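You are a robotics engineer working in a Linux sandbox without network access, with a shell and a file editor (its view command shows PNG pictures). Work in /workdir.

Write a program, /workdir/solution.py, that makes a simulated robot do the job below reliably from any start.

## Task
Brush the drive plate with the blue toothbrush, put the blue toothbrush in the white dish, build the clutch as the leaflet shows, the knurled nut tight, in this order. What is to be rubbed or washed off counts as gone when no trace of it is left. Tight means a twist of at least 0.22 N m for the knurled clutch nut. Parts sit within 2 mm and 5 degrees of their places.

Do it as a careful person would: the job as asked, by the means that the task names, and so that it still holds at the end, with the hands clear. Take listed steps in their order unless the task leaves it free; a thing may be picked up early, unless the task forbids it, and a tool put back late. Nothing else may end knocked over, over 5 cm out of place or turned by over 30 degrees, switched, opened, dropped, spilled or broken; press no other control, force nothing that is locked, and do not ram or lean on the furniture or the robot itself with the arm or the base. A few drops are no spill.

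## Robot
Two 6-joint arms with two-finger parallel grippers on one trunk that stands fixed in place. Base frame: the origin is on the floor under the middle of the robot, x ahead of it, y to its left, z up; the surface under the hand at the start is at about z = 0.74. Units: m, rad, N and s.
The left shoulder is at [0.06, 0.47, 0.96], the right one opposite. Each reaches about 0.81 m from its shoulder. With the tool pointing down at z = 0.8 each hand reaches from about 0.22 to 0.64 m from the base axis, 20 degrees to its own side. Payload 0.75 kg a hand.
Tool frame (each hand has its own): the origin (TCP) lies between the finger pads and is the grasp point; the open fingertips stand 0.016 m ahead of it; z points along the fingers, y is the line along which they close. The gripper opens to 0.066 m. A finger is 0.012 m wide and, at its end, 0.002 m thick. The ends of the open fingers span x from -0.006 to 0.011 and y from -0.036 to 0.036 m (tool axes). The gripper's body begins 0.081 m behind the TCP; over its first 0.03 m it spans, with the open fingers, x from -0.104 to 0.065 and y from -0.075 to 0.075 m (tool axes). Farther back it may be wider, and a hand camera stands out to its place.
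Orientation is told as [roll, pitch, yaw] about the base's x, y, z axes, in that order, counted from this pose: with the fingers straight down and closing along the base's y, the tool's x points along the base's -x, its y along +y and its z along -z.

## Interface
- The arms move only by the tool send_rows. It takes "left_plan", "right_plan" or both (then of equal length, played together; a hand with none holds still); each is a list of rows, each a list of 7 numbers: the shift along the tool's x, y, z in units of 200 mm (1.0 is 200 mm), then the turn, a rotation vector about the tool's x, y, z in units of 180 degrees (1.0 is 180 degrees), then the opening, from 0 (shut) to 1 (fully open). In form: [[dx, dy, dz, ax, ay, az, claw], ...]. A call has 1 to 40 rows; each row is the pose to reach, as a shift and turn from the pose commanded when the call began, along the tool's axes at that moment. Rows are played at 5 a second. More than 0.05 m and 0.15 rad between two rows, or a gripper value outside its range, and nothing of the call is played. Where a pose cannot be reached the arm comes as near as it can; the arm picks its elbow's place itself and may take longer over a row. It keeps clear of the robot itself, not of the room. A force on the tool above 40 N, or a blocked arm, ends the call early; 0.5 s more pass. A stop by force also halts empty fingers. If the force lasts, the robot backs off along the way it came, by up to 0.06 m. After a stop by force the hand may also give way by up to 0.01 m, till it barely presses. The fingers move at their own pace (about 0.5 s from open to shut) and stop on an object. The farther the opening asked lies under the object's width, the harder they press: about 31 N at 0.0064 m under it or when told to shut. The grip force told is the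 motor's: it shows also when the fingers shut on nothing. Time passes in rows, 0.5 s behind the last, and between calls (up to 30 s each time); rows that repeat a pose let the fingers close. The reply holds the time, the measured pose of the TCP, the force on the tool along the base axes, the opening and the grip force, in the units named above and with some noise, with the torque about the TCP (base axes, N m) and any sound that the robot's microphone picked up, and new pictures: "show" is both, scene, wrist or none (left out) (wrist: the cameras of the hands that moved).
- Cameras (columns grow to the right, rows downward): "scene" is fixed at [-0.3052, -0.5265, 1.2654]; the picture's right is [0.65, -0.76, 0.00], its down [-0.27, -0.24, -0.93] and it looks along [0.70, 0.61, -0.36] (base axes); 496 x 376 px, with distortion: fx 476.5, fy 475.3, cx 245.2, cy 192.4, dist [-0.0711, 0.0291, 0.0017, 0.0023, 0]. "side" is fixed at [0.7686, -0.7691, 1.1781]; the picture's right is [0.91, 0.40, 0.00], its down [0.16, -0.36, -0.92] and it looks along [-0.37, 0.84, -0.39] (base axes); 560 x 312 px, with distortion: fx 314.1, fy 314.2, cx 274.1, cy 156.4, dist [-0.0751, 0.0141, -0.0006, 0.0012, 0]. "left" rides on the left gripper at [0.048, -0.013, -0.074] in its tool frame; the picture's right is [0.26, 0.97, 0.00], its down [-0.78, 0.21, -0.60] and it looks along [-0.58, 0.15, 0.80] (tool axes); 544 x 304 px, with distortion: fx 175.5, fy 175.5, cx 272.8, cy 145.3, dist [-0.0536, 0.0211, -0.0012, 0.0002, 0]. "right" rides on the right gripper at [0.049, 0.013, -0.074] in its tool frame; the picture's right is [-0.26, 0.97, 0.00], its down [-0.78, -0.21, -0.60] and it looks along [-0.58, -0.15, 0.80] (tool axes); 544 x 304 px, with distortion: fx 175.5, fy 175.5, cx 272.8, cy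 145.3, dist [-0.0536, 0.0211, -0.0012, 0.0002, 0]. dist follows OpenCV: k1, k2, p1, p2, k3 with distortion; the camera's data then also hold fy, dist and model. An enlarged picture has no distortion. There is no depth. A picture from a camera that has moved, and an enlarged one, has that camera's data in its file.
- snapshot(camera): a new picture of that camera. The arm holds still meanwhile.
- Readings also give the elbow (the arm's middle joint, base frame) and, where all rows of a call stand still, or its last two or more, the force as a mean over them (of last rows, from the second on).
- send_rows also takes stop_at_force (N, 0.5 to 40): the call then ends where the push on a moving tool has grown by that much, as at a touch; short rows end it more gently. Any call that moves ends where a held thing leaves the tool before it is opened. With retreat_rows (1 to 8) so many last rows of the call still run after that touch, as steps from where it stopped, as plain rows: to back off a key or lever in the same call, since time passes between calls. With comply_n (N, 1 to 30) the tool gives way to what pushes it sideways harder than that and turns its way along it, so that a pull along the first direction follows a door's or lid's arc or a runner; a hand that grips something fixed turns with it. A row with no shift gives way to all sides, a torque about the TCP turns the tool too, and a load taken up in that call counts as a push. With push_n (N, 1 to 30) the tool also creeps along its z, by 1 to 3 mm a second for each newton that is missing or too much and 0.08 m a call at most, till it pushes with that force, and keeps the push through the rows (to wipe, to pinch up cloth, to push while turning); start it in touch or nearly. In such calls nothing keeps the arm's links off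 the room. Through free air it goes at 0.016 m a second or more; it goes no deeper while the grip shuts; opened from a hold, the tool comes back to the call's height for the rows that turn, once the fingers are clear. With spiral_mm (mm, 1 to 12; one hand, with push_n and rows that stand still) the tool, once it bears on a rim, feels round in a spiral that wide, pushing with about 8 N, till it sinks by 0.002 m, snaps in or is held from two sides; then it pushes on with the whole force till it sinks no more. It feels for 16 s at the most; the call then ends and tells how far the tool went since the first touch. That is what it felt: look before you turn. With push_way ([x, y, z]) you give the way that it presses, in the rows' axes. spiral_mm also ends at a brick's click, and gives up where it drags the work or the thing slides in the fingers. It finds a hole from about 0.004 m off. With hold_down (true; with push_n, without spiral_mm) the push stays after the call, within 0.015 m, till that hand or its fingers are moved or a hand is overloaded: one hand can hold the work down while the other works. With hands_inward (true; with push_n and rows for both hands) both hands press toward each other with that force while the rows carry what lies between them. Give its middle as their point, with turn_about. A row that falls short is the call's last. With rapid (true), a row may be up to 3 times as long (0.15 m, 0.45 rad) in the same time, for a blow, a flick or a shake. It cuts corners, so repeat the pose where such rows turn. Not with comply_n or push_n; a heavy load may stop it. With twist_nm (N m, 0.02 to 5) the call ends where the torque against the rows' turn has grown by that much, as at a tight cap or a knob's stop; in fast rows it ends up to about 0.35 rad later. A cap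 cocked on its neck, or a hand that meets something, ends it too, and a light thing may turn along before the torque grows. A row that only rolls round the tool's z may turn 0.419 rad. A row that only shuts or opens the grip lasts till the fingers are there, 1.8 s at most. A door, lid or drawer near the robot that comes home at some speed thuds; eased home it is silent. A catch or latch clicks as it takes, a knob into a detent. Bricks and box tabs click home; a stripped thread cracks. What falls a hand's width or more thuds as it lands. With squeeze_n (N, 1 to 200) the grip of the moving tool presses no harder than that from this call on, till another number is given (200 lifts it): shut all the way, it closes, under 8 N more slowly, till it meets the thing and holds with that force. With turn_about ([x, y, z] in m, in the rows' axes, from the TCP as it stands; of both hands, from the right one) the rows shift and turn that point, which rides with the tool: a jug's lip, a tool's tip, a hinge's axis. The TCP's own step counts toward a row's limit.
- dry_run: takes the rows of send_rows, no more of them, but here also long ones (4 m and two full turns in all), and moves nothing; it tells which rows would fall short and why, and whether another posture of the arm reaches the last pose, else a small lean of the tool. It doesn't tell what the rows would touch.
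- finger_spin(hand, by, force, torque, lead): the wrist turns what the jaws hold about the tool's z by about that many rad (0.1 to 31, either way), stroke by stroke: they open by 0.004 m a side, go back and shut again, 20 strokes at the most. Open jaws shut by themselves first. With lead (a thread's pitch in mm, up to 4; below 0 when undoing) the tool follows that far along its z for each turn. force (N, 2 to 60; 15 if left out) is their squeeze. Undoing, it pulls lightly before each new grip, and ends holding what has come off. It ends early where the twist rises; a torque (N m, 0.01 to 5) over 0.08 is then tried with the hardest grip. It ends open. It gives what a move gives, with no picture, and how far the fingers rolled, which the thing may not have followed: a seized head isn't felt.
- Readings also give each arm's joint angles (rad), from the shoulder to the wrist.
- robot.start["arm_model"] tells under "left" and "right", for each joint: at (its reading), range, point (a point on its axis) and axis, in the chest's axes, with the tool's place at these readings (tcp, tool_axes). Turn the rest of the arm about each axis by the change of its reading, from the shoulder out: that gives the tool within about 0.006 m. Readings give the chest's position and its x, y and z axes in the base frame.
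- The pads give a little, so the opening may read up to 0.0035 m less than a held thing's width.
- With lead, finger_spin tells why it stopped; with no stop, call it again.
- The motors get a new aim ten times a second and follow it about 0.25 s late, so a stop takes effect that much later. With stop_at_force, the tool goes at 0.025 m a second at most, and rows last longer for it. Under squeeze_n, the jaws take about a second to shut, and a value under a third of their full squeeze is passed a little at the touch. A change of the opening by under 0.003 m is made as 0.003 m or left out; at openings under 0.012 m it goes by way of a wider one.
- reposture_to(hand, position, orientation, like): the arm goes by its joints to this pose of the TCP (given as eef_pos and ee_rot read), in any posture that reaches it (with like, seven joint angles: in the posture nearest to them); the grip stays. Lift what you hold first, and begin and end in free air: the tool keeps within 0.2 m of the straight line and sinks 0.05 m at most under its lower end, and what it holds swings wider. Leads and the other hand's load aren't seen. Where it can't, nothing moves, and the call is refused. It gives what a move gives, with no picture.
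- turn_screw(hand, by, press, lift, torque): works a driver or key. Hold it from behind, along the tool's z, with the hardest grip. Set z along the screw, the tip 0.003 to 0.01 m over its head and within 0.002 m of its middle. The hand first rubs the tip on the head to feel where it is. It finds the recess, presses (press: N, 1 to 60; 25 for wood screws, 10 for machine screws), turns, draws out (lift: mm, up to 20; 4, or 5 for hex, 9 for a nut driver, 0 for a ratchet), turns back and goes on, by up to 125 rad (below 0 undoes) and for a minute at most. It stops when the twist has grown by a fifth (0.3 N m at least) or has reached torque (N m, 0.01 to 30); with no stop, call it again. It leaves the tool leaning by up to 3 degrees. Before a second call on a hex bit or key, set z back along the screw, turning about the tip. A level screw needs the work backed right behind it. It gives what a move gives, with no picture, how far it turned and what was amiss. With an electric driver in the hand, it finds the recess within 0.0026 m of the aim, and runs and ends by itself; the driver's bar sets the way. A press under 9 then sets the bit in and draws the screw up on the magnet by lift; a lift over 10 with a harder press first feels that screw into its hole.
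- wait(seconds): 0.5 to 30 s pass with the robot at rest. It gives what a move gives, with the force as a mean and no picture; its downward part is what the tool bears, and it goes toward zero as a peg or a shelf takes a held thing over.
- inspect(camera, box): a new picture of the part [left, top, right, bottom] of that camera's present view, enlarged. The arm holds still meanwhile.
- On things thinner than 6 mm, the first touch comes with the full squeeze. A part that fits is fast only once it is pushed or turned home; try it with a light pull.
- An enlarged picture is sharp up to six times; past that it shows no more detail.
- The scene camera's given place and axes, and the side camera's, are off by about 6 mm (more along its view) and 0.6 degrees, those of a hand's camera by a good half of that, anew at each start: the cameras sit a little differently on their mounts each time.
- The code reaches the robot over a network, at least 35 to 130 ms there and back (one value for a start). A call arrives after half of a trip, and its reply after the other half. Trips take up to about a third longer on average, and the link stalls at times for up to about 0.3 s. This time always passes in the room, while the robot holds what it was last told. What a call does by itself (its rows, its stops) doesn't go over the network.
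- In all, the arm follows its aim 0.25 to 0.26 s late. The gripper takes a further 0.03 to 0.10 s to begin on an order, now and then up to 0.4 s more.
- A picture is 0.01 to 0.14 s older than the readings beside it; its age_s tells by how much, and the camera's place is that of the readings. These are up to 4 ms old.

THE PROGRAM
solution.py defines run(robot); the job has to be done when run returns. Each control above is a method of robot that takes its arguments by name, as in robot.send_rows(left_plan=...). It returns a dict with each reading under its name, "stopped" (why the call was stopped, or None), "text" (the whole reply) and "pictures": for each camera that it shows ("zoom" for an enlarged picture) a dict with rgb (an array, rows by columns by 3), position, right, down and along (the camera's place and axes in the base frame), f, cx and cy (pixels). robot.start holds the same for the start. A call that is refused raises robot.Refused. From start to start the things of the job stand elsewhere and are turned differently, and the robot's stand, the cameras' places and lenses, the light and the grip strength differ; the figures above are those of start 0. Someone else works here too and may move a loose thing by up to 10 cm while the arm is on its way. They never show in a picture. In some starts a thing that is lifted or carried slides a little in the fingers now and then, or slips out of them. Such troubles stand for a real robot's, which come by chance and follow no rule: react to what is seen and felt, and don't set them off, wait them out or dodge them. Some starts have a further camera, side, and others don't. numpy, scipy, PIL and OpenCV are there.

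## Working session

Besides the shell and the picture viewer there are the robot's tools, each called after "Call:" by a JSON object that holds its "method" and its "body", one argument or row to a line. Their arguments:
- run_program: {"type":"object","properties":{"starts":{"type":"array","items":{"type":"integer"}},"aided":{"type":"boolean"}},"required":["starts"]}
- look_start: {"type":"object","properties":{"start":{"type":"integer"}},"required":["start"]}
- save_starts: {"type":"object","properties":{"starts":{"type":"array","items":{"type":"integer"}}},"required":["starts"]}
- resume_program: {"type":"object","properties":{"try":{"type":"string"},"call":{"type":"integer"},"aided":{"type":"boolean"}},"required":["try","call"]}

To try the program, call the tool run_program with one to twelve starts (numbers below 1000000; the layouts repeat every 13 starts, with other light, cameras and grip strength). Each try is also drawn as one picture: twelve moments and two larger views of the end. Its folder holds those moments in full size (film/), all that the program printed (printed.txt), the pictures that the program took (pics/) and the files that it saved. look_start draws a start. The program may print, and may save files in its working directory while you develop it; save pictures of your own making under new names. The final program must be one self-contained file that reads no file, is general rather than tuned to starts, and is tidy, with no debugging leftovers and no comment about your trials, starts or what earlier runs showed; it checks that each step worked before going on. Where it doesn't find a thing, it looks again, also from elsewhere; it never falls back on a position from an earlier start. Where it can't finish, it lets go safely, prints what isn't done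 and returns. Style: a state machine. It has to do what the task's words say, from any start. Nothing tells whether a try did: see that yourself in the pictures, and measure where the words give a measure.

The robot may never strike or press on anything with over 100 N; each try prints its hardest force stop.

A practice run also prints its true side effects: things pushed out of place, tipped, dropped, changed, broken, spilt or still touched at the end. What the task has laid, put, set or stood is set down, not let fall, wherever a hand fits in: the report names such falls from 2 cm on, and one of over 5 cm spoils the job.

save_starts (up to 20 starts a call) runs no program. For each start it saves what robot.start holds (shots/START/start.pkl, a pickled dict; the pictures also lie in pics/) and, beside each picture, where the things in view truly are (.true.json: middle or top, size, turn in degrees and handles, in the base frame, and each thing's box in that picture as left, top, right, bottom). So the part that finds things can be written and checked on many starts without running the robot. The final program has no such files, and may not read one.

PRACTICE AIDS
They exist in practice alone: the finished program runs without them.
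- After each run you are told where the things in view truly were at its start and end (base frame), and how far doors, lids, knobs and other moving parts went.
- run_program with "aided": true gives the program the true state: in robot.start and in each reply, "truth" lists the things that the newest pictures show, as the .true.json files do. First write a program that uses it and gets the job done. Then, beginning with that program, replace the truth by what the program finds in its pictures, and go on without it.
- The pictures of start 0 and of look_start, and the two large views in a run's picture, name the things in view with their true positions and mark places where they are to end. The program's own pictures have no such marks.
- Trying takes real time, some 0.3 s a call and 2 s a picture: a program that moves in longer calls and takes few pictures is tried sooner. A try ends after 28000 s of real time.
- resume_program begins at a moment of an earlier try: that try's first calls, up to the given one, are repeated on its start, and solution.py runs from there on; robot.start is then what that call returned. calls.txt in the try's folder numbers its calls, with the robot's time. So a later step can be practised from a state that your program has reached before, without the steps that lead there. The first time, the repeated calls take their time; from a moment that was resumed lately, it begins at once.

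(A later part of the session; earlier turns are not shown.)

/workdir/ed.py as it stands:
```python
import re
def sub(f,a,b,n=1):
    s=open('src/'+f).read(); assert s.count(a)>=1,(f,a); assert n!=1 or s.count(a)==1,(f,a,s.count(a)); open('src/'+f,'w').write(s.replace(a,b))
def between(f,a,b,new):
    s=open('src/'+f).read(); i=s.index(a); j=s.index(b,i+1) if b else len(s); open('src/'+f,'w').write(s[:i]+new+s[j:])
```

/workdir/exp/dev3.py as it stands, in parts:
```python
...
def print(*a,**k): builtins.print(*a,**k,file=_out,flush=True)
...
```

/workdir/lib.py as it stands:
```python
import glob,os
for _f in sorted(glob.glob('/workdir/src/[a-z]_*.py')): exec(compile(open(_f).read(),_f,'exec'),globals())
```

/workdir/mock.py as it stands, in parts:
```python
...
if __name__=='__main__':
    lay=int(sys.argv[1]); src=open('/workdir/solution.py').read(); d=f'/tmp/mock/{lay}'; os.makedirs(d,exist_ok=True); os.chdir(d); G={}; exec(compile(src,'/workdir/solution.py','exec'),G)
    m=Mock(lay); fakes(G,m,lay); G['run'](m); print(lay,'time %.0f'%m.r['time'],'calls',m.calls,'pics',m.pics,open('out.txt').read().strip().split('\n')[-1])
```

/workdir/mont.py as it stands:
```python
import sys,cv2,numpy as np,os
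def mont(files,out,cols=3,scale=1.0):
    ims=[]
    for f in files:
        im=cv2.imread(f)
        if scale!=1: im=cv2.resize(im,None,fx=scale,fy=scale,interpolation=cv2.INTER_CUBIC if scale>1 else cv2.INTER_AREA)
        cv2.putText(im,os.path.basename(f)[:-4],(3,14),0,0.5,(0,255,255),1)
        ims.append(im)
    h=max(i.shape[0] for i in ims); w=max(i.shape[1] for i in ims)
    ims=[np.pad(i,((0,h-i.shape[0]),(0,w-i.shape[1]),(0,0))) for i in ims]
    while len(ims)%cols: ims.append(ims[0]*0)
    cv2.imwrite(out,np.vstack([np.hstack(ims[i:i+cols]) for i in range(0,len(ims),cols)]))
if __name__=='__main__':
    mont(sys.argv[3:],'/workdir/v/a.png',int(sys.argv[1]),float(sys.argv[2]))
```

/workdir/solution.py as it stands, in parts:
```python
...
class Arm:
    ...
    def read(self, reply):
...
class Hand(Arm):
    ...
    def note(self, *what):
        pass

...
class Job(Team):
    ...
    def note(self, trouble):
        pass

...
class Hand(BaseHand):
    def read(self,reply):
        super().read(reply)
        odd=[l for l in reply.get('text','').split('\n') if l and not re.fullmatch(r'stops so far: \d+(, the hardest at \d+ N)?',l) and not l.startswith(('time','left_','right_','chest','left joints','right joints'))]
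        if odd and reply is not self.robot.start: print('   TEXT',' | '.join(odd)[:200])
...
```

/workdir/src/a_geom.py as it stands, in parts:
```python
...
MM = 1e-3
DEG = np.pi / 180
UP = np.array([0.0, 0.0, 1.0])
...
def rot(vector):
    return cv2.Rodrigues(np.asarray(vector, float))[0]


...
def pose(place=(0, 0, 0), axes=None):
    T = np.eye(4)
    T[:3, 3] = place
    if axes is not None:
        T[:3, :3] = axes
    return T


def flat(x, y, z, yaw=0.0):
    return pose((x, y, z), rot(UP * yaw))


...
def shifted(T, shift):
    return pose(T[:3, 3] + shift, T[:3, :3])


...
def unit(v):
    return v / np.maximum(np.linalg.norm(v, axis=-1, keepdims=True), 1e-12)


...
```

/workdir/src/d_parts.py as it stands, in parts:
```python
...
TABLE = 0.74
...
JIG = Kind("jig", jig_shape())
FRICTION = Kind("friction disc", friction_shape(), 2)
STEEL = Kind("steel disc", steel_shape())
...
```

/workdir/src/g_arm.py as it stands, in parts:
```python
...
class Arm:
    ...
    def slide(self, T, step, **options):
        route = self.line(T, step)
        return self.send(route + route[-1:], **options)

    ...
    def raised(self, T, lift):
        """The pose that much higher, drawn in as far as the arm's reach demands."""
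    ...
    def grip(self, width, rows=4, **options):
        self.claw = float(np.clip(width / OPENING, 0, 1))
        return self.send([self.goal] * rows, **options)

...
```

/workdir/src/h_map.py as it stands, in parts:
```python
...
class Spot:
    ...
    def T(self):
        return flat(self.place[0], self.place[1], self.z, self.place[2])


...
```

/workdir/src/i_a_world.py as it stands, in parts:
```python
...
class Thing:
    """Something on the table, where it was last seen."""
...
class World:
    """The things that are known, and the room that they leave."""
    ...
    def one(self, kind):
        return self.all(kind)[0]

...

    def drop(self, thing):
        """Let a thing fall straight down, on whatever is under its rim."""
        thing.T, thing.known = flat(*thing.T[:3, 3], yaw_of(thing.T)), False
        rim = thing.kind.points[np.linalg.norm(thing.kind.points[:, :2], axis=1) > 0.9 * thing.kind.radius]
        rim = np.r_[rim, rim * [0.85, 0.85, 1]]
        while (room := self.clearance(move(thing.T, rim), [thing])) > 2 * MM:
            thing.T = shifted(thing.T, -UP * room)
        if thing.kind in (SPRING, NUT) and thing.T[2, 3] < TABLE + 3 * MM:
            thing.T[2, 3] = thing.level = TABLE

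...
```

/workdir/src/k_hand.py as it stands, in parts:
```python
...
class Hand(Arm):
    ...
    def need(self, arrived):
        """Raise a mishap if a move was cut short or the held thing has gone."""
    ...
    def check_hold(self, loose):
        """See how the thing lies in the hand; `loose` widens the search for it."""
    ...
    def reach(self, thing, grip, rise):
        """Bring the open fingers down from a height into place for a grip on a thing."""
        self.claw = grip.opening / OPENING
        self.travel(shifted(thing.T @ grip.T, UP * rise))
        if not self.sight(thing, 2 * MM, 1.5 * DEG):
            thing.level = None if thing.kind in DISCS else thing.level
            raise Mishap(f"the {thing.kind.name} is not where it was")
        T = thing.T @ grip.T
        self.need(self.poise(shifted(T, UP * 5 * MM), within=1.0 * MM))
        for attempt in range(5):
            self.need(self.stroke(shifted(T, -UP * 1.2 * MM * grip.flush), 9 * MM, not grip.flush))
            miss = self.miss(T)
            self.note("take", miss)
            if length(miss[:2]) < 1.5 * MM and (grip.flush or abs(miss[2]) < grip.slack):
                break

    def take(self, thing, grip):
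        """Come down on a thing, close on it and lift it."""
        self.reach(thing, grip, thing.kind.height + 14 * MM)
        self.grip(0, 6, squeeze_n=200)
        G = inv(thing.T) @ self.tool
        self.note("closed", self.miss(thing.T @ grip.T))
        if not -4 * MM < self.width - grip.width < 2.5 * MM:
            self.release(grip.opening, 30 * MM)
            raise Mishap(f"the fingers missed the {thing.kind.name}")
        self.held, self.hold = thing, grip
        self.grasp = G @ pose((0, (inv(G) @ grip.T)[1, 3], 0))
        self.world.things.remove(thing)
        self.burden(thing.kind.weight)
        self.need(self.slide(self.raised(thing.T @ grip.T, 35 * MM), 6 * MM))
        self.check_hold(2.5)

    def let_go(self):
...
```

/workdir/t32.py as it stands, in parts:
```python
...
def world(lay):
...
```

Call:
{"method": "run_program", "body": {
  "starts": [91,81,83,89],
  "aided": true
}}

```text
start 91: the program ran to its end; ended at 956 s after 387 calls; force stops 0; side effects: none; picture: runs/044_start91/film.png
truly, at the start (base frame, m): blue toothbrush middle [0.425, -0.091, 0.755], turned -1.0 degrees; drive plate middle [0.376, 0.01, 0.757], turned 92.0 degrees; brush dish top [0.516, -0.233, 0.744], turned -61.0 degrees; friction disc middle [0.624, 0.383, 0.756], turned -93.0 degrees; steel disc middle [0.602, 0.032, 0.755], turned -97.0 degrees; friction disc middle [0.5, 0.594, 0.756], turned -87.0 degrees; clutch spring middle [0.588, 0.644, 0.751], turned 51.0 degrees; clutch spring middle [0.304, 0.544, 0.751], turned 44.0 degrees; clutch spring middle [0.342, 0.492, 0.751], turned 169.0 degrees; clutch spring middle [0.517, 0.097, 0.751], turned 39.0 degrees; clutch spring middle [0.529, 0.368, 0.751], turned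 -132.0 degrees; clutch spring middle [0.641, 0.242, 0.751], turned 62.0 degrees; clutch spring middle [0.585, 0.112, 0.751], turned -40.0 degrees; spring cover middle [0.434, 0.395, 0.746], turned 138.0 degrees; knurled clutch nut middle [0.382, 0.213, 0.747], turned 6.0 degrees; brush rest middle [0.404, -0.091, 0.748], turned 0.0 degrees
truly, at the end (base frame, m): blue toothbrush middle [0.425, -0.091, 0.755], turned -1.0 degrees; drive plate middle [0.52, 0.22, 0.809], turned -96.0 degrees; brush dish top [0.516, -0.233, 0.744], turned -61.0 degrees; friction disc middle [0.52, 0.219, 0.788], turned -135.0 degrees; steel disc middle [0.519, 0.22, 0.791], turned -30.0 degrees; friction disc middle [0.519, 0.22, 0.793], turned -137.0 degrees; clutch spring middle [0.588, 0.644, 0.751], turned 51.0 degrees; clutch spring middle [0.304, 0.544, 0.751], turned 44.0 degrees; clutch spring middle [0.342, 0.492, 0.751], turned 169.0 degrees; clutch spring middle [0.513, 0.123, 0.746], turned 9.0 degrees; clutch spring middle [0.659, 0.456, 0.746], turned 113.0 degrees; clutch spring middle [0.641, 0.242, 0.751], turned 62.0 degrees; clutch spring middle [0.585, 0.112, 0.751], turned -40.0 degrees; spring cover middle [0.479, 0.402, 0.746], turned -132.0 degrees; knurled clutch nut middle [0.382, 0.213, 0.747], turned 6.0 degrees; wooden rest middle [0.626, 0.387, 0.747], turned -95.0 degrees

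start 81: the program ran to its end; ended at 1215 s after 449 calls; force stops 0; side effects: none; picture: runs/044_start81/film.png
truly, at the start (base frame, m): blue toothbrush middle [0.435, -0.189, 0.755], turned -3.0 degrees; drive plate middle [0.454, -0.068, 0.757], turned 21.0 degrees; brush dish top [0.545, -0.323, 0.744], turned -106.0 degrees; friction disc middle [0.654, 0.312, 0.756], turned -79.0 degrees; steel disc middle [0.649, -0.062, 0.755], turned -66.0 degrees; friction disc middle [0.682, 0.483, 0.756], turned -88.0 degrees; clutch spring middle [0.707, 0.148, 0.751], turned 50.0 degrees; clutch spring middle [0.6, 0.462, 0.751], turned 157.0 degrees; clutch spring middle [0.648, 0.401, 0.751], turned -102.0 degrees; clutch spring middle [0.546, 0.233, 0.751], turned -17.0 degrees; clutch spring middle [0.427, 0.371, 0.751], turned 124.0 degrees; clutch spring middle [0.546, 0.371, 0.751], turned 95.0 degrees; clutch spring middle [0.494, 0.241, 0.751], turned 51.0 degrees; spring cover middle [0.414, 0.114, 0.746], turned -153.0 degrees; knurled clutch nut middle [0.396, 0.325, 0.747], turned -102.0 degrees; brush rest middle [0.414, -0.188, 0.748], turned -3.0 degrees
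truly, at the end (base frame, m): blue toothbrush middle [0.435, -0.189, 0.755], turned -3.0 degrees; drive plate middle [0.57, 0.12, 0.809], turned -89.0 degrees; brush dish top [0.545, -0.323, 0.744], turned -106.0 degrees; friction disc middle [0.57, 0.12, 0.793], turned -52.0 degrees; steel disc middle [0.57, 0.12, 0.791], turned 30.0 degrees; friction disc middle [0.57, 0.119, 0.788], turned -134.0 degrees; clutch spring middle [0.707, 0.148, 0.751], turned 50.0 degrees; clutch spring middle [0.6, 0.462, 0.751], turned 157.0 degrees; clutch spring middle [0.648, 0.401, 0.751], turned -102.0 degrees; clutch spring middle [0.546, 0.233, 0.751], turned -17.0 degrees; clutch spring middle [0.427, 0.371, 0.751], turned 124.0 degrees; clutch spring middle [0.546, 0.371, 0.751], turned 95.0 degrees; clutch spring middle [0.494, 0.241, 0.751], turned 51.0 degrees; spring cover middle [0.399, 0.004, 0.746], turned -15.0 degrees; knurled clutch nut middle [0.396, 0.325, 0.747], turned -102.0 degrees; wooden rest middle [0.649, -0.062, 0.747], turned -66.0 degrees

start 83: the program ran to its end; ended at 929 s after 359 calls; force stops 0; side effects: none; picture: runs/044_start83/film.png
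truly, at the start (base frame, m): blue toothbrush middle [0.417, -0.087, 0.755], turned -8.0 degrees; drive plate middle [0.409, 0.053, 0.757], turned 54.0 degrees; brush dish top [0.537, -0.224, 0.744], turned -115.0 degrees; friction disc middle [0.576, 0.419, 0.756], turned -83.0 degrees; steel disc middle [0.601, 0.053, 0.755], turned -61.0 degrees; friction disc middle [0.564, 0.552, 0.756], turned -89.0 degrees; clutch spring middle [0.38, 0.57, 0.751], turned 36.0 degrees; clutch spring middle [0.6, 0.334, 0.751], turned -110.0 degrees; clutch spring middle [0.372, 0.252, 0.751], turned -171.0 degrees; clutch spring middle [0.411, 0.519, 0.751], turned -166.0 degrees; clutch spring middle [0.698, 0.623, 0.751], turned -159.0 degrees; clutch spring middle [0.504, 0.332, 0.751], turned -172.0 degrees; clutch spring middle [0.29, 0.295, 0.751], turned 82.0 degrees; spring cover middle [0.433, 0.418, 0.746], turned 174.0 degrees; knurled clutch nut middle [0.648, 0.228, 0.747], turned 174.0 degrees; brush rest middle [0.396, -0.084, 0.748], turned -7.0 degrees
truly, at the end (base frame, m): blue toothbrush middle [0.417, -0.087, 0.755], turned -8.0 degrees; drive plate middle [0.409, 0.053, 0.757], turned 54.0 degrees; brush dish top [0.537, -0.224, 0.744], turned -115.0 degrees; friction disc middle [0.512, 0.232, 0.794], turned 132.0 degrees; steel disc middle [0.52, 0.22, 0.799], turned -29.0 degrees; friction disc middle [0.564, 0.552, 0.756], turned -89.0 degrees; clutch spring middle [0.38, 0.57, 0.751], turned 36.0 degrees; clutch spring middle [0.626, 0.36, 0.746], turned -110.0 degrees; clutch spring middle [0.372, 0.252, 0.751], turned -171.0 degrees; clutch spring middle [0.411, 0.519, 0.751], turned -166.0 degrees; clutch spring middle [0.698, 0.623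, 0.751], turned -159.0 degrees; clutch spring middle [0.504, 0.332, 0.751], turned -172.0 degrees; clutch spring middle [0.29, 0.295, 0.751], turned 82.0 degrees; spring cover middle [0.433, 0.418, 0.746], turned 174.0 degrees; knurled clutch nut middle [0.648, 0.228, 0.747], turned 174.0 degrees; wooden rest middle [0.58, 0.43, 0.747], turned -85.0 degrees

start 89: the program ran to its end; ended at 1175 s after 476 calls; force stops 0; side effects: none; picture: runs/044_start89/film.png
truly, at the start (base frame, m): blue toothbrush middle [0.413, -0.114, 0.755], turned -2.0 degrees; drive plate middle [0.414, 0.015, 0.757], turned -103.0 degrees; brush dish top [0.495, -0.284, 0.744], turned -112.0 degrees; friction disc middle [0.584, 0.332, 0.756], turned -93.0 degrees; steel disc middle [0.579, -0.046, 0.755], turned -88.0 degrees; friction disc middle [0.594, 0.521, 0.756], turned -115.0 degrees; clutch spring middle [0.463, 0.261, 0.751], turned -78.0 degrees; clutch spring middle [0.323, 0.357, 0.751], turned -104.0 degrees; clutch spring middle [0.484, 0.41, 0.751], turned 77.0 degrees; clutch spring middle [0.564, 0.42, 0.751], turned 68.0 degrees; clutch spring middle [0.492, 0.331, 0.751], turned 48.0 degrees; clutch spring middle [0.487, 0.53, 0.751], turned -61.0 degrees; clutch spring middle [0.476, 0.295, 0.751], turned -77.0 degrees; spring cover middle [0.36, 0.244, 0.746], turned 77.0 degrees; knurled clutch nut middle [0.396, 0.133, 0.747], turned 154.0 degrees; brush rest middle [0.391, -0.113, 0.748], turned -1.0 degrees
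truly, at the end (base frame, m): blue toothbrush middle [0.413, -0.114, 0.755], turned -2.0 degrees; drive plate middle [0.52, 0.169, 0.809], turned -94.0 degrees; brush dish top [0.495, -0.284, 0.744], turned -112.0 degrees; friction disc middle [0.52, 0.169, 0.788], turned -131.0 degrees; steel disc middle [0.52, 0.169, 0.791], turned -151.0 degrees; friction disc middle [0.52, 0.169, 0.793], turned -91.0 degrees; clutch spring middle [0.472, 0.276, 0.746], turned -28.0 degrees; clutch spring middle [0.323, 0.357, 0.751], turned -104.0 degrees; clutch spring middle [0.484, 0.41, 0.751], turned 77.0 degrees; clutch spring middle [0.564, 0.42, 0.751], turned 68.0 degrees; clutch spring middle [0.492, 0.331, 0.751], turned 48.0 degrees; clutch spring middle [0.487, 0.53, 0.751], turned -61.0 degrees; clutch spring middle [0.476, 0.295, 0.751], turned -77.0 degrees; spring cover middle [0.427, 0.23, 0.756], turned 128.0 degrees; knurled clutch nut middle [0.396, 0.133, 0.747], turned 154.0 degrees; wooden rest middle [0.593, 0.338, 0.747], turned -73.0 degrees
```

```bash
cd /workdir; for s in 91 81 89; do echo "--- $s"; grep -E 'DROP|Trouble|search|coax|Not done|Keyboard' runs/044_start$s/out.txt | cut -c1-90 | uniq -c | sed 's/^ *//' | tr '\n' ';' ; echo; done
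```

```text
--- 91
1   DROP friction disc [ 22.  27. 127.] w0.0;1 Trouble: the friction disc slipped out of the hand.;1 == search t=286 cpu 47 ;1   DROP friction disc [50. 78. 69.] w0.0;1 Trouble: the friction disc slipped out of the hand.;1   DROP friction disc [48. 71. 99.] w0.0;1 Trouble: the friction disc slipped out of the hand.;1   DROP steel disc [ 19. -37. 135.] w0.0;1 Trouble: the steel disc slipped out of the hand.;1 == search t=501 cpu 93 ;1   DROP steel disc [-18. -98.  87.] w0.0;1 Trouble: the steel disc slipped out of the hand.;1   DROP steel disc [ -2. -92.  94.] w0.0;1 Trouble: the steel disc slipped out of the hand.;1   DROP spring cover [-10.  53. 130.] w0.0;1 Trouble: the spring cover slipped out of the hand.;5 Trouble: the fingers missed the spring cover.;1     if TROUBLES[-6:].count(TROUBLES[-1])>=(2 if 'to be found' in TROUBLES[-1] else 5) and ;1 KeyboardInterrupt;
--- 81
1   DROP steel disc [-187. -130.   45.] w0.0;1 Trouble: the steel disc slipped out of the hand.;1   DROP steel disc [-25. -24. 133.] w0.0;1 Trouble: the steel disc slipped out of the hand.;1 == search t=450 cpu 63 ;1   DROP friction disc [48. 87. 82.] w0.0;1 Trouble: the friction disc slipped out of the hand.;1 == search t=584 cpu 96 ;1   DROP friction disc [ 32.  54. 122.] w0.0;1 Trouble: the friction disc slipped out of the hand.;1 == search t=662 cpu 124 ;1   DROP friction disc [48. 84. 70.] w0.0;1 Trouble: the friction disc slipped out of the hand.;1 == search t=738 cpu 158 ;1 Trouble: the friction disc slipped out of the hand.;1   DROP spring cover [-109.  -13.   82.] w0.0;1 Trouble: the spring cover slipped out of the hand.;1   DROP spring cover [-51. -16. 130.] w0.0;1 Trouble: the spring cover slipped out of the hand.;5 Trouble: the fingers missed the spring cover.;1     if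 TROUBLES[-6:].count(TROUBLES[-1])>=(2 if 'to be found' in TROUBLES[-1] else 5) and ;1 KeyboardInterrupt;
--- 89
1 Trouble: the friction disc slipped out of the hand.;1   DROP steel disc [  -1. -212.   50.] w0.0;1 Trouble: the steel disc slipped out of the hand.;1   DROP steel disc [-21. -82. 105.] w0.0;1 Trouble: the steel disc slipped out of the hand.;1 == search t=439 cpu 64 ;1   DROP steel disc [  1. -52. 123.] w0.0;1 Trouble: the steel disc slipped out of the hand.;1 == search t=513 cpu 95 ;1   DROP friction disc [ 26.  43. 134.] w0.0;1 Trouble: the friction disc slipped out of the hand.;1 == search t=645 cpu 125 ;1   DROP friction disc [ 22.  29. 123.] w0.0;1 Trouble: the friction disc slipped out of the hand.;1 == search t=719 cpu 152 ;1   DROP friction disc [53. 74. 84.] w0.0;1 Trouble: the friction disc slipped out of the hand.;1 == search t=798 cpu 180 ;3 Trouble: the spring cover does not go home.;1   DROP spring cover [-59.   2. 125.] w0.0;1 Trouble: the spring cover slipped out of the hand.;5 Trouble: the fingers missed the spring cover.;1     if TROUBLES[-6:].count(TROUBLES[-1])>=(2 if 'to be found' in TROUBLES[-1] else 5) and ;1 KeyboardInterrupt;
```

```bash
cd /workdir && awk '/clear_jig|== survey/{f=1} f' runs/044_start83/out.txt | grep -vE '^  (take|closed) ' | cut -c1-150 | sed -n 1,125p
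```

```text
== survey t=211 cpu 12 
  stock True jig(521,222) drive (411,55) leafle(729,187) dish(540,-221) toothb(421,-83) disc r(577,421) fricti(577,421) disc r(565,553) fricti(565,553
== take_part t=211 cpu 17 friction disc
  33 sight friction disc 0.97 267 [ 0.  -0.6 -0.2 -0.6 -0.2  6.3]  T(576,419,16) d[2 2 0] y-83/6 t0
  34 sight disc rest 0.69 68 [  1.4  -0.1  -0.    0.    0.  -15.6]  
  cost 0.3  grip left t10 h  16 s0.498 w24 
  35 sight friction disc 0.96 190 [0.3 0.1 0.  0.2 0.2 0.1]  T(576,419,16) d[2 3 0] y-83/7 t0
  36 hold friction disc 0.95 159 [-0.5  0.2 -0.1  0.3  0.1  0.1] w23.3 wide 0.94 T(574,419,48) d[2 3 0] y-83/7 t0
== fit_part t=236 cpu 18 friction disc
  place t10 h -13 s0.482
  DROP friction disc [ 31.  77. 121.] w0.0
Trouble: the friction disc slipped out of the hand.
== recover t=241 cpu 19 
== take_part t=244 cpu 19 friction disc
  37 sight friction disc 0.99 257 [  3.4  19.  -14.8  -4.4  -0.1   0.4]  T(559,307,26) d[2 2 0] y-114/-25 t27
  cost 0.4  grip left t21 h  44 s0.541 w24 
  38 sight friction disc 0.99 186 [-0.3  0.  -0.3  0.  -0.  -0. ]  T(559,307,26) d[1 2 0] y-114/-25 t27
  39 hold friction disc 0.97 163 [-0.3  0.1  0.1  0.   0.1  0. ] w22.7 wide 0.97 T(558,307,60) d[1 3 0] y-114/-25 t27
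== fit_part t=267 cpu 26 friction disc
  place t10 h -13 s0.482
  DROP friction disc [38. 86. 66.] w0.0
Trouble: the friction disc slipped out of the hand.
== recover t=270 cpu 26 
== take_part t=273 cpu 26 friction disc
  40 sight friction disc 0.38 100 [-2.7 21.3 -7.   1.   8.9  2.2]  T(568,320,10) d[-2  9 32] y-109/-23 t10
  41 sight friction disc 0.35 84 [ -4.7   0.9 -11.   -2.1   7.6  12.8]  T(568,320,10) d[-12  -9  28] y-109/-12 t10
  42 sight friction disc 0.34 83 [-10.7  12.1  -5.4   6.8   8.7  17.4]  T(568,320,10) d[-13   3  33] y-109/-7 t10
== search t=304 cpu 56 
  44 sight friction disc 0.95 252 [  1.6  -0.3   8.9  -9.7  -3.1 -18.8]  T(568,320,10) d[2 3 1] y-109/-18 t10
  cost 0.8  grip left t 5 h  87 s0.556 w24 
  45 sight friction disc 0.96 183 [-0.7  0.3 -0.   0.2  0.1  0.1]  T(568,320,10) d[1 4 1] y-109/-18 t10
  46 hold friction disc 0.99 166 [-0.9 -0.4 -0.1  0.2  0.1 -0.2] w23.3 wide 0.98 T(567,320,43) d[0 4 0] y-109/-18 t10
== fit_part t=338 cpu 58 friction disc
  place t10 h -13 s0.482
  47 hold friction disc 0.94 156 [ 0.1  0.7  0.  -0.3  0.  -0.2] w23.3 wide 0.95 T(520,221,116) d[2 3 0] y135/-135 t0
  48 hold friction disc 0.93 155 [ 0.2  0.2  0.3  0.  -0.  -0.1] w23.3 wide 0.93 T(520,220,66) d[2 3 0] y135/-135 t5
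  49 sight jig 0.83 86 [ 0.2  0.2  0.9 -0.1  0.1 -0.2]  
  disc [-0.55 -0.17 -0.68] yaw 0.0 dip 5.0 [ 0.9 -0.1  2.1]
  disc [-0.17  0.75 -0.88] yaw 0.1 dip 5.0 [ 0.8 -0.8  2. ]
  disc [-0.12 -0.39 -0.24] yaw -0.1 dip 5.0 [ 1.4 -1.   1.6]
== check_seat t=365 cpu 59 
  50 sight friction disc 0.91 167 [-0.7  0.3 -0.2 -0.1 -0.1 -0.6]  T(520,221,48) d[2 2 0] y134/-136 t0
== take_part t=365 cpu 59 steel disc
  51 sight steel disc 0.90 281 [ 0.6 -1.4 -0.4  0.   0.  -1.5]  T(601,53,15) d[3 3 0] y-61/-1 t0
  52 sight disc rest 0.69 65 [ 1.7  0.1 -0.1  0.   0.1  2.4]  
  cost 7.0== shift t=371 cpu 60 
  shiftplan left steel disc c inf False cpu 0
  shiftplan right steel disc c inf False cpu 0
  grip left t35 h   9 s0.573 w23 
  53 sight steel disc 0.97 264 [-0.5 -0.1  0.3  0.1 -0.   0. ]  T(601,53,15) d[2 3 0] y-61/-1 t0
  54 hold steel disc 0.88 173 [ 0.5 -0.2  0.1  0.1 -0.1  0.1] w22.1 wide 0.90 T(599,55,42) d[2 3 1] y-61/-1 t1
== fit_part t=398 cpu 61 steel disc
  place t35 h -93 s0.504
  DROP steel disc [ 71. -57.  66.] w0.0
Trouble: the steel disc slipped out of the hand.
== recover t=404 cpu 61 
== take_part t=407 cpu 61 steel disc
  55 sight steel disc 0.34 92 [ -0.2 -15.9   0.1 -10.  -13.7  25.4]  T(601,151,13) d[-18   3  37] y-79/-8 t14
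  56 sight steel disc 0.38 95 [  3.4 -11.7 -28.6  -5.6  -0.9   5.8]  T(601,151,13) d[-12   4   9] y-79/-29 t14
  57 sight steel disc 0.28 84 [  9.7   1.7 -10.    7.6  -0.9  16.8]  T(601,151,13) d[ 1 11 27] y-79/-18 t14
== search t=437 cpu 91 
  59 sight steel disc 0.90 279 [ -3.    1.5  11.6  -6.8  11.7 -19.3]  T(601,151,13) d[2 3 0] y-79/-20 t14
  cost 4.5== shift t=456 cpu 94 
  shiftplan left steel disc c inf False cpu 0
  shiftplan right steel disc c inf False cpu 0
  grip left t26 h  15 s0.550 w20 
  60 sight steel disc 0.96 247 [-0.1 -0.  -0.3 -0.   0.1 -0.1]  T(601,151,13) d[ 2  3 -1] y-79/-20 t14
   TEXT stopped in row 7 (left hand): the held thing left the tool; the commanded pose is now the measured one
Trouble: the steel disc slipped out of the hand.
== recover t=476 cpu 94 
== take_part t=479 cpu 94 steel disc
  61 sight steel disc 0.92 246 [-8.4 19.5 -7.1 -1.3  8.8  1.3]  T(599,171,9) d[1 3 0] y-79/-19 t9
  cost 6.8== shift t=482 cpu 95 
  shiftplan left steel disc c inf False cpu 0
  shiftplan right steel disc c inf False cpu 0
  grip left t 9 h   6 s0.580 w20 
  62 sight steel disc 0.96 160 [ 0.2 -0.3 -0.4  0.1 -0.1 -0.2]  T(599,171,9) d[1 2 0] y-79/-19 t9
  63 hold steel disc 0.94 126 [ 1.8 -0.  -1.   0.4 -4.8  1.4] w19.0 wide 0.94 T(596,171,34) d[2 3 0] y-78/-18 t6
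== fit_part t=506 cpu 96 steel disc
  place t14 h  -8 s0.483
   TEXT stopped in row 4 (left hand): the held thing left the tool; the commanded pose is now the measured one
  DROP steel disc [ 78. -50.  67.] w0.0
Trouble: the steel disc slipped out of the hand.
== recover t=510 cpu 96 
== take_part t=513 cpu 96 steel disc
  64 sight steel disc 0.41 103 [ -9.9 -15.2 -29.8   3.1   3.8   6.7]  T(593,153,8) d[-7  9 13] y-71/-11 t8
  65 sight steel disc 0.43 94 [-12.3 -13.5 -25.   -3.6   6.5   0.7]  T(593,153,8) d[-9 11 17] y-71/-17 t8
  66 sight steel disc 0.29 74 [-15.8   6.7   1.8   1.3  11.3 -16.3]  T(593,153,8) d[-6 31 44] y-71/-34 t8
== search t=544 cpu 129 
  68 sight steel disc 0.89 246 [ -1.   -0.8   6.8   4.5   6.5 -11.1]  T(593,153,8) d[2 3 0] y-71/-11 t8
  cost 4.5== shift t=564 cpu 131 
  shiftplan left steel disc c inf False cpu 0
  shiftplan right steel disc c inf False cpu 0
  grip left t17 h  -7 s0.557 w23 
  69 sight steel disc 0.94 213 [-0.  -0.2  0.2  0.1  0.2  0. ]  T(593,153,8) d[2 2 0] y-71/-11 t8
  70 hold steel disc 0.91 159 [ 0.5  0.1  0.2 -1.  -2.1  0.2] w22.1 wide 0.91 T(589,155,33) d[2 3 0] y-71/-11 t7
== fit_part t=588 cpu 132 steel disc
  place t23 h  31 s0.479
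  DROP steel disc [ 60. -52.  90.] w0.0
Trouble: the steel disc slipped out of the hand.
== recover t=593 cpu 132 
== take_part t=595 cpu 132 steel disc
  71 sight steel disc 0.28 87 [  0.4   8.9  -4.7   0.1   8.4 -27.9]  T(597,156,8) d[-15  23  43] y-63/-31 t8
  72 sight steel disc 0.27 71 [ -5.8   0.2 -12.4  -3.5  10.4  21.9]  T(597,156,8) d[-21  15  35] y-63/19 t8
  73 sight steel disc 0.31 75 [ -5.4   4.5 -13.7  10.   -3.5   2.4]  T(597,156,8) d[-21  19  34] y-63/-1 t8
== search t=628 cpu 164 
  75 sight steel disc 0.90 251 [ 6.2 -3.1  6.8  4.1  6.8 -3.1]  T(597,156,8) d[2 3 0] y-63/-3 t8
  cost 6.4== shift t=648 cpu 166 
  shiftplan left steel disc c inf False cpu 0
  shiftplan right steel disc c inf False cpu 0
  grip left t17 h   0 s0.563 w23 
  76 sight steel disc 0.95 227 [-0.4 -0.2  0.   0.1  0.1 -0. ]  T(597,156,8) d[1 3 0] y-63/-3 t8
  77 hold steel disc 0.91 172 [-0.1  0.3  0.   0.2 -0.2  0.4] w22.1 wide 0.91 T(595,153,38) d[2 3 1] y-64/-3 t8
== fit_part t=668 cpu 167 steel disc
  place t25 h  31 s0.473
  78 hold steel disc 0.38 77 [ 0.4  0.3 -2.  -3.8 -4.3  0.2] w22.1 wide 0.77 T(520,219,115) d[ 1  3 -1] y-32/30 t11
  79 hold steel disc 0.83 167 [-0.1  0.2 -0.1  0.  -0.1 -0. ] w22.1 wide 0.83 T(520,220,65) d[2 3 0] y-30/30 t4
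  80 sight jig 0.63 70 [ 0.6  0.1  0.3  0.1 -0.6  0.3]  
  disc [ 0.88 -1.16  3.37] yaw -0.0 dip 3.6 [0.2 0.3 6.2]
  disc [ 1.01 -0.62  3.25] yaw -0.2 dip 3.6 [-1.1 -1.2  6.1]
  disc [0.25 0.51 3.13] yaw -0.1 dip 3.6 [-2.6  0.6  6.7]
  disc [ 0.58 -0.4   3.18] yaw -0.1 dip 3.6 [-0.1 -0.2  6.7]
  disc [ 0.24 -0.31  3.09] yaw -0.2 dip 3.6 [-0.5 -0.1  7. ]
  disc [0.71 0.37 2.75] yaw -0.1 dip 3.6 [1.6 0.1 7.2]
  disc [ 0.64 -0.15  2.61] yaw -0.1 dip 3.6 [1.2 0.3 7.3]
```

```bash
cd /workdir && awk '/clear_jig|== survey/{f=1} f' runs/044_start83/out.txt | grep -vE '^  (take|closed) ' | cut -c1-150 | sed -n 126,185p; for s in 91 81 89; do grep 'sight spring cover' runs/044_start$s/out.txt | tail -3 | cut -c1-140; done; python3 mont.py 3 0.8 runs/044_start83/d0{50,55,60,61,62,77,78,79,80,81,82,83}*.jpg
```

```text
== check_seat t=704 cpu 168 
  81 sight steel disc 0.50 97 [-1.1  0.   1.9 -1.5 -3.8 -3.4]  T(518,220,60) d[ 2  2 -7] y-31/27 t11
  82 sight steel disc 0.90 244 [-1.6  0.   9.  -9.9 -3.2 -0.9]  T(518,220,60) d[2 2 0] y-31/29 t11
  83 sight steel disc 0.53 138 [-0.8  0.4  4.  -3.7 -0.9  1.2]  T(518,220,60) d[ 2  3 -5] y-31/31 t11
Trouble: the steel disc does not sit in its place.
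== recover t=711 cpu 168 
== take_part t=713 cpu 168 steel disc
  84 sight steel disc 0.98 288 [-0.7 -0.6  5.  -6.7 -2.4 -2.2]  T(518,220,60) d[2 2 0] y-31/29 t11
  cost 5.3== coax_disc t=718 cpu 170 
  coax ('t45 h  73 s0.543', 'open 49')
  85 sight jig 0.70 74 [-0.2 -0.7  0.6 -0.2  0.  -0.7]  
== check_seat t=745 cpu 170 
  86 sight steel disc 0.27 40 [ 5.9 -3.7  3.7 -0.7 -2.8 -1.9]  T(522,216,60) d[ 6  7 -5] y-31/28 t7
  87 sight steel disc 0.89 234 [ 0.  -4.9  8.6 -7.1 -1.9 -0.8]  T(522,216,60) d[2 3 0] y-31/29 t7
  88 sight steel disc 0.87 252 [ 0.4 -4.5  8.6 -7.  -1.7 -0.9]  T(522,216,60) d[2 3 0] y-31/29 t7
Trouble: the steel disc does not sit in its place.
== recover t=754 cpu 170 
== take_part t=756 cpu 170 steel disc
  89 sight steel disc 0.99 290 [-0.1 -0.2  0.4 -0.8 -0.5 -0. ]  T(522,216,60) d[2 3 0] y-31/29 t7
  cost 4.7== coax_disc t=761 cpu 172 
  coax ('t30 h -76 s0.554', 'open 41')
  90 sight jig 0.75 62 [-0.5 -0.7 -0.2 -0.1  0.4  0.1]  
== check_seat t=780 cpu 172 
  91 sight steel disc 0.90 149 [ 1.  -7.8  8.2 -5.9 -0.1 -2.4]  T(524,215,60) d[2 1 0] y-32/28 t6
  92 sight steel disc 0.86 249 [ 1.9 -7.4  8.1 -6.1 -0.6 -1.8]  T(524,215,60) d[2 2 0] y-32/28 t6
  93 sight steel disc 0.85 247 [ 2.  -6.9  8.2 -6.2 -0.5 -1.9]  T(524,215,60) d[2 3 0] y-32/28 t6
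Trouble: the steel disc does not sit in its place.
== recover t=789 cpu 173 
== take_part t=791 cpu 173 steel disc
  94 sight steel disc 0.97 276 [-0.2  0.   0.  -0.6 -0.3 -0. ]  T(524,215,60) d[2 3 0] y-32/28 t6
  cost 4.5== coax_disc t=796 cpu 174 
  coax ('t50 h -64 s0.434', 'open 58')
  95 sight jig 0.52 50 [ 0.5 -0.1  1.2 -0.4 -0.2  1.9]  
== check_seat t=816 cpu 174 
  96 sight steel disc 0.96 174 [-3.6 -2.1  8.3 -6.5 -0.3 -0.2]  T(518,217,60) d[ 1  2 -1] y-30/30 t6
  97 sight steel disc 0.89 225 [-3.  -1.8  8.3 -6.1 -0.6 -0.2]  T(518,217,60) d[ 2  2 -1] y-30/30 t6
  98 sight steel disc 0.90 248 [-2.8 -1.5  7.9 -6.1 -0.6 -0.3]  T(518,217,60) d[ 2  3 -1] y-30/30 t6
Trouble: the steel disc does not sit in its place.
== recover t=826 cpu 175 
== take_part t=828 cpu 175 steel disc
  99 sight steel disc 0.96 264 [-0.3 -0.2  0.2 -0.1  0.   0.1]  T(518,217,60) d[ 2  2 -1] y-30/30 t6
  cost 5.4== shift t=833 cpu 176 
  shiftplan left steel disc c inf False cpu 0
  shiftplan right steel disc c inf False cpu 0
  grip left t38 h  89 s0.555 w23 
  100 sight steel disc 0.91 232 [-0.3  0.4  0.7  0.  -0.1  0. ]  T(518,217,60) d[1 3 0] y-30/30 t6
Trouble: the fingers missed the steel disc.
== recover t=852 cpu 176 
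== take_part t=854 cpu 176 steel disc
  101 sight steel disc 0.99 284 [ 4.9 -6.5 -1.3  6.1  0.2  4.2]  T(524,213,60) d[ 3  3 -1] y-26/34 t0
  cost 4.0  grip left t10 h  64 s0.555 w20 
  102 sight steel disc 0.82 183 [-0.2  0.3  0.3  0.4 -0.  -0.1]  T(524,213,60) d[ 2  3 -1] y-26/34 t0
  103 hold steel disc 0.87 162 [-1.   0.3  0.5  0.6 -0.2  1.8] w19.0 wide 0.86 T(522,214,90) d[2 3 0] y-24/36 t1
== fit_part t=884 cpu 178 steel disc
  place t10 h  58 s0.541
  104 hold steel disc 0.90 169 [0.1 0.6 0.2 0.  0.1 0.2] w19.0 wide 0.89 T(519,221,64) d[2 4 0] y-30/30 t5
  105 sight jig 0.78 94 [ 0.3  0.3  0.1 -0.   0.  -0.2]  
  disc [ 1.14 -0.16  2.34] yaw -0.1 dip 4.5 [ 0.7 -0.5  6.1]
  disc [ 0.18 -0.08  1.87] yaw -0.1 dip 4.5 [ 0.1 -0.7  6. ]
  disc [-0.51 -0.25  2.47] yaw -0.0 dip 4.5 [-1.8  0.   5.6]
  105 sight spring cover 0.76 181 [-1.2  0.7 -0.9  0.6  2.8  0.1]  T(479,402,6) d[  36 -179   78] y-132/-34 t180
  106 sight spring cover 0.86 221 [-0.   0.1  0.5  1.3  1.9  0. ]  T(479,402,6) d[  36 -179   79] y-132/-34 t180
  107 sight spring cover 0.72 180 [-3.9 -1.1 -0.5  1.7  2.2 -0.1]  T(479,402,6) d[  32 -178   78] y-132/-34 t180
  118 sight spring cover 0.61 119 [-7.7 -1.2 -3.3  1.7  0.  -0.7]  T(399,4,6) d[161 116  74] y-15/41 t180
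  119 sight spring cover 0.85 201 [ 7.8 -1.9 -0.2 -3.1  0.8  0.3]  T(399,4,6) d[168 120  74] y-15/41 t180
  120 sight spring cover 0.67 129 [-2.9  2.  -3.2  1.5 -0.8 -0.2]  T(399,4,6) d[164 119  71] y-15/41 t180
  131 sight spring cover 0.64 148 [-0.9 -5.1 -1.2 -0.4  0.2 -0.5]  T(427,230,16) d[ 78 -57  65] y128/-33 t12
  132 sight spring cover 0.86 223 [ 0.9  3.9  1.4  0.8 -0.1  0.1]  T(427,230,16) d[ 81 -54  66] y128/-33 t12
  133 sight spring cover 0.70 169 [-2.6  3.1  1.4 -0.4  0.9  0.3]  T(427,230,16) d[ 81 -51  68] y128/-33 t12
```

View /workdir/v/a.png

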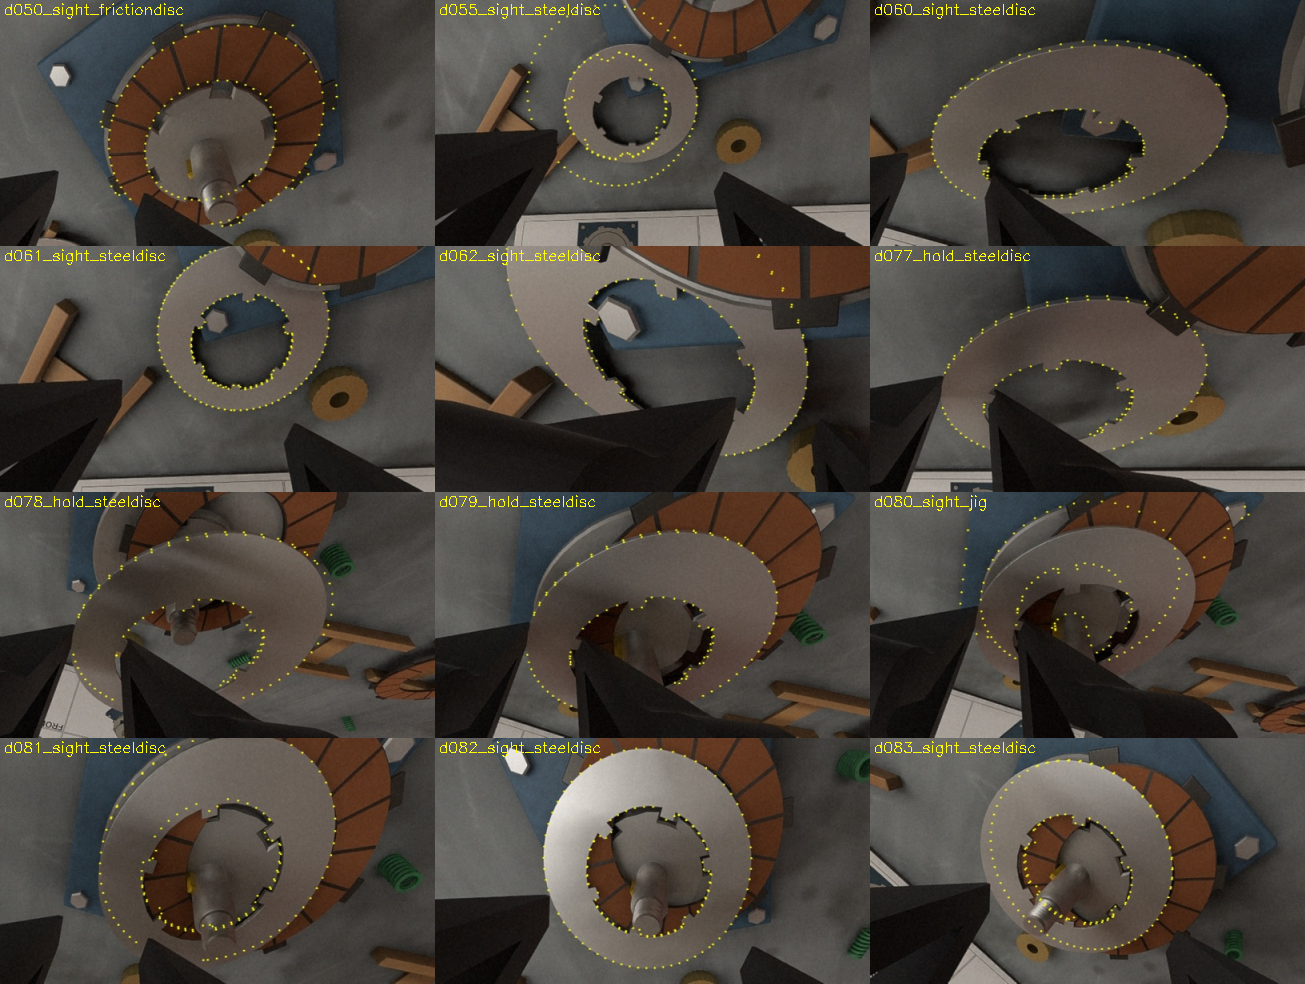

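```bash
cd /workdir && cat > e1.py <<'E'
from ed import *
sub('k_hand.py','''        self.need(self.slide(self.raised(thing.T @ grip.T, 35 * MM), 6 * MM))
        self.check_hold(2.5)
''','''        T = thing.T @ grip.T
        if (way := self.world.way_out(thing)) is not None:
            self.need(self.slide(T := shifted(T, way), 4 * MM))
        self.need(self.slide(self.raised(T, 35 * MM), 6 * MM))
        self.check_hold(2.5)
''')
sub('i_a_world.py','''    def drop(self, thing):''','''    def way_out(self, thing):
        """The shift that draws a fallen thing out from under the clutch; None if it can be lifted as it lies."""
        jig = self.one(JIG).T[:3, 3]
        points, outward = thing.points - jig, unit((thing.middle - jig) * [1, 1, 0])
        under = points[(np.hypot(*points.T[:2]) < 64 * MM) & (points[:, 2] < 36 * MM)]
        if len(under):
            return outward * (68 * MM - (under @ outward).min()) + UP * (36 * MM - under[:, 2].max())
        return None

    def drop(self, thing):''')
E
python3 e1.py; python3 - <<'E'
import os; os.chdir('/workdir')
from lib import *
w=World(); w.things=[Thing(JIG,flat(.52,.22,TABLE))]
for k,p,t in((STEEL,(.597,.156,.008),8),(STEEL,(.599,.171,.009),9),(STEEL,(.601,.151,.013),14),(FRICTION,(.559,.307,.026),27),(FRICTION,(.568,.32,.01),10),(FRICTION,(.51,.225,.05),10)):
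    o=unit(np.r_[np.array(p[:2])-(.52,.22),0]); th=Thing(k,pose(np.array(p)+UP*TABLE,rot(np.cross(UP,o)*t*DEG))); r=w.way_out(th); print(p,r is not None and (r*1e3).round())
E
```

```text
(0.597, 0.156, 0.008) [ 13. -11.  19.]
(0.599, 0.171, 0.009) [ 20. -12.  17.]
(0.601, 0.151, 0.013) [ 7. -6.  9.]
(0.559, 0.307, 0.026) False
(0.568, 0.32, 0.01) [ 2.  5. 14.]
(0.51, 0.225, 0.05) False
```

```bash
cd /workdir && cat > mk.py <<'E'
"""mk.py exp/x.py : solution.py = src modules + that file; with no file: the final program, without the note hooks"""
import sys,glob,re
mods=sorted(glob.glob('/workdir/src/[a-z]_*.py'))
s=''.join(open(f).read() for f in mods+sys.argv[1:])
if len(sys.argv)==1:
    s=re.sub(r'    def note\(self[^\n]*\n        pass\n\n','',s)
    s=re.sub(r'^ *(self|hand)\.note\(.*\n','',s,flags=re.M)
    assert 'note(' not in s
open('/workdir/solution.py','w').write(s)
E
python3 mk.py; wc solution.py; python3 -m pyflakes solution.py 2>&1 | head; awk 'length>120{print FILENAME":"FNR": "length": "$0}' solution.py; cat src/b_kin.py; python3 - <<'E'
import ast,re,collections
s=open('/workdir/solution.py').read(); t=ast.parse(s)
words=collections.Counter(re.findall(r'[A-Za-z_]\w*',s))
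for n in ast.walk(t):
    if isinstance(n,(ast.FunctionDef,ast.ClassDef)) and words[n.name]<2: print('unused def',n.name)
    if isinstance(n,ast.Attribute) and isinstance(n.ctx,ast.Store):
        if not any(isinstance(m,ast.Attribute) and m.attr==n.attr and isinstance(m.ctx,ast.Load) for m in ast.walk(t)): print('unread attr',n.attr,n.lineno)
    if isinstance(n,ast.FunctionDef):
        loads={m.id for m in ast.walk(n) if isinstance(m,ast.Name) and isinstance(m.ctx,ast.Load)}
        for a in n.args.args:
            if a.arg not in loads and a.arg not in('self','_'): print('unused arg',n.name,a.arg)
        for m in ast.walk(n):
            if isinstance(m,ast.Name) and isinstance(m.ctx,ast.Store) and m.id not in loads and m.id!='_': print('unused local',n.name,m.id)
for n in t.body:
    if isinstance(n,ast.Assign):
        for m in ast.walk(n):
            if isinstance(m,ast.Name) and isinstance(m.ctx,ast.Store) and m.id.isupper() and words[m.id]<2: print('unused const',m.id)
E
```

```text
  2670  16893 130810 solution.py
python3.13: No module named pyflakes
solution.py:1500: 130:     return np.array([pose(move(T, BRUSH_HEAD) - UP * 5 * MM * np.sin(pitch), rot([0, -tilt * max(0, 1 - pitch / 1.25), 0]) @ axes)
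solution.py:1603: 123:             options.append((self.cost(hand, jig @ grip.T, grip.opening, 30 * MM, disc) + 6 * aside ** 2 + tilt ** 2, grip))
solution.py:1745: 123:         self.travel(pose(self.chain.shoulder + [0.32 if self.held else 0.24, 0.04 * side, -0.02], leaning(0.15 * side, 0)))
solution.py:2261: 121:         if not (calibrated and self.use(self.left).recognise(plate) and length(plate.T[:2, 3] - before[:2, 3]) < 4 * MM):
solution.py:2476: 128:         if limit < 1 or not self.shift(part, hand, lambda part, limit: self.planner.best(hand, part, placing, limit)[2], limit):

# ----------------------------------------------------------------------------- kinematics

class Chain:
    """The joints of one arm, from the model that the robot gives of itself."""

    JOINTS = [0, 1, 3, 4, 5, 6]

    def __init__(self, model, chest):
        at = np.array(model["at"])[self.JOINTS]
        self.limits = np.array(model["range"])[self.JOINTS]
        self.axes = unit(np.array(model["axis"])[self.JOINTS])
        self.points = np.array(model["point"])[self.JOINTS] + chest
        self.tool = pose(np.array(model["tcp"]) + chest,
                         Rotation.from_matrix(np.array(model["tool_axes"]).T).as_matrix())
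        self.tool, self.points, self.axes = self.forward(-at)
        self.shoulder = self.points[1]
        self.upper = self.points[2] - self.shoulder
        self.fore = length(self.points[4] - self.points[2])
        self.hand = length(self.tool[:3, 3] - self.points[4])

    def forward(self, q):
        """The tool's pose, and a point on and the axis of each joint."""
        T, points, axes = np.eye(4), [], []
        for angle, point, axis in zip(q, self.points, self.axes):
            points.append(move(T, point))
            axes.append(T[:3, :3] @ axis)
            R = rot(axis * angle)
            T = T @ pose(point - R @ point, R)
        return T @ self.tool, np.array(points), np.array(axes)

    def stretch(self, T):
        """The wrist's distance from the shoulder."""
        return length(T[:3, 3] - self.hand * T[:3, 2] - self.shoulder)

    def inverse(self, T):
        """The joint angles for a pose, with the elbow up and the wrist bent down."""
        w = T[:3, 3] - self.hand * T[:3, 2] - self.shoulder
        a, b, d = length(self.upper), self.fore, length(w)
        bend = np.arccos(np.clip((d * d - a * a - b * b) / (2 * a * b), -1, 1))
        lean = np.arctan2(self.upper[0], self.upper[2])
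        aim = np.arctan2(np.hypot(w[0], w[1]), w[2])
        swing = np.arctan2(w[1], w[0])
        pitch = aim - np.arctan2(b * np.sin(bend), a + b * np.cos(bend)) - lean
        forearm = rot(UP * swing) @ rot([0, pitch + bend + lean, 0])
        M = forearm.T @ T[:3, :3] @ self.tool[:3, :3].T
        q = np.array([swing, pitch, bend + lean, np.arctan2(M[1, 2], M[0, 2]),
                      np.arccos(np.clip(M[2, 2], -1, 1)), np.arctan2(M[2, 1], -M[2, 0])])
        return q * np.sign(self.axes[np.arange(6), [2, 1, 1, 2, 1, 2]])

unused local reach attempt
unused arg fit_spring height
unread attr torque 762
```

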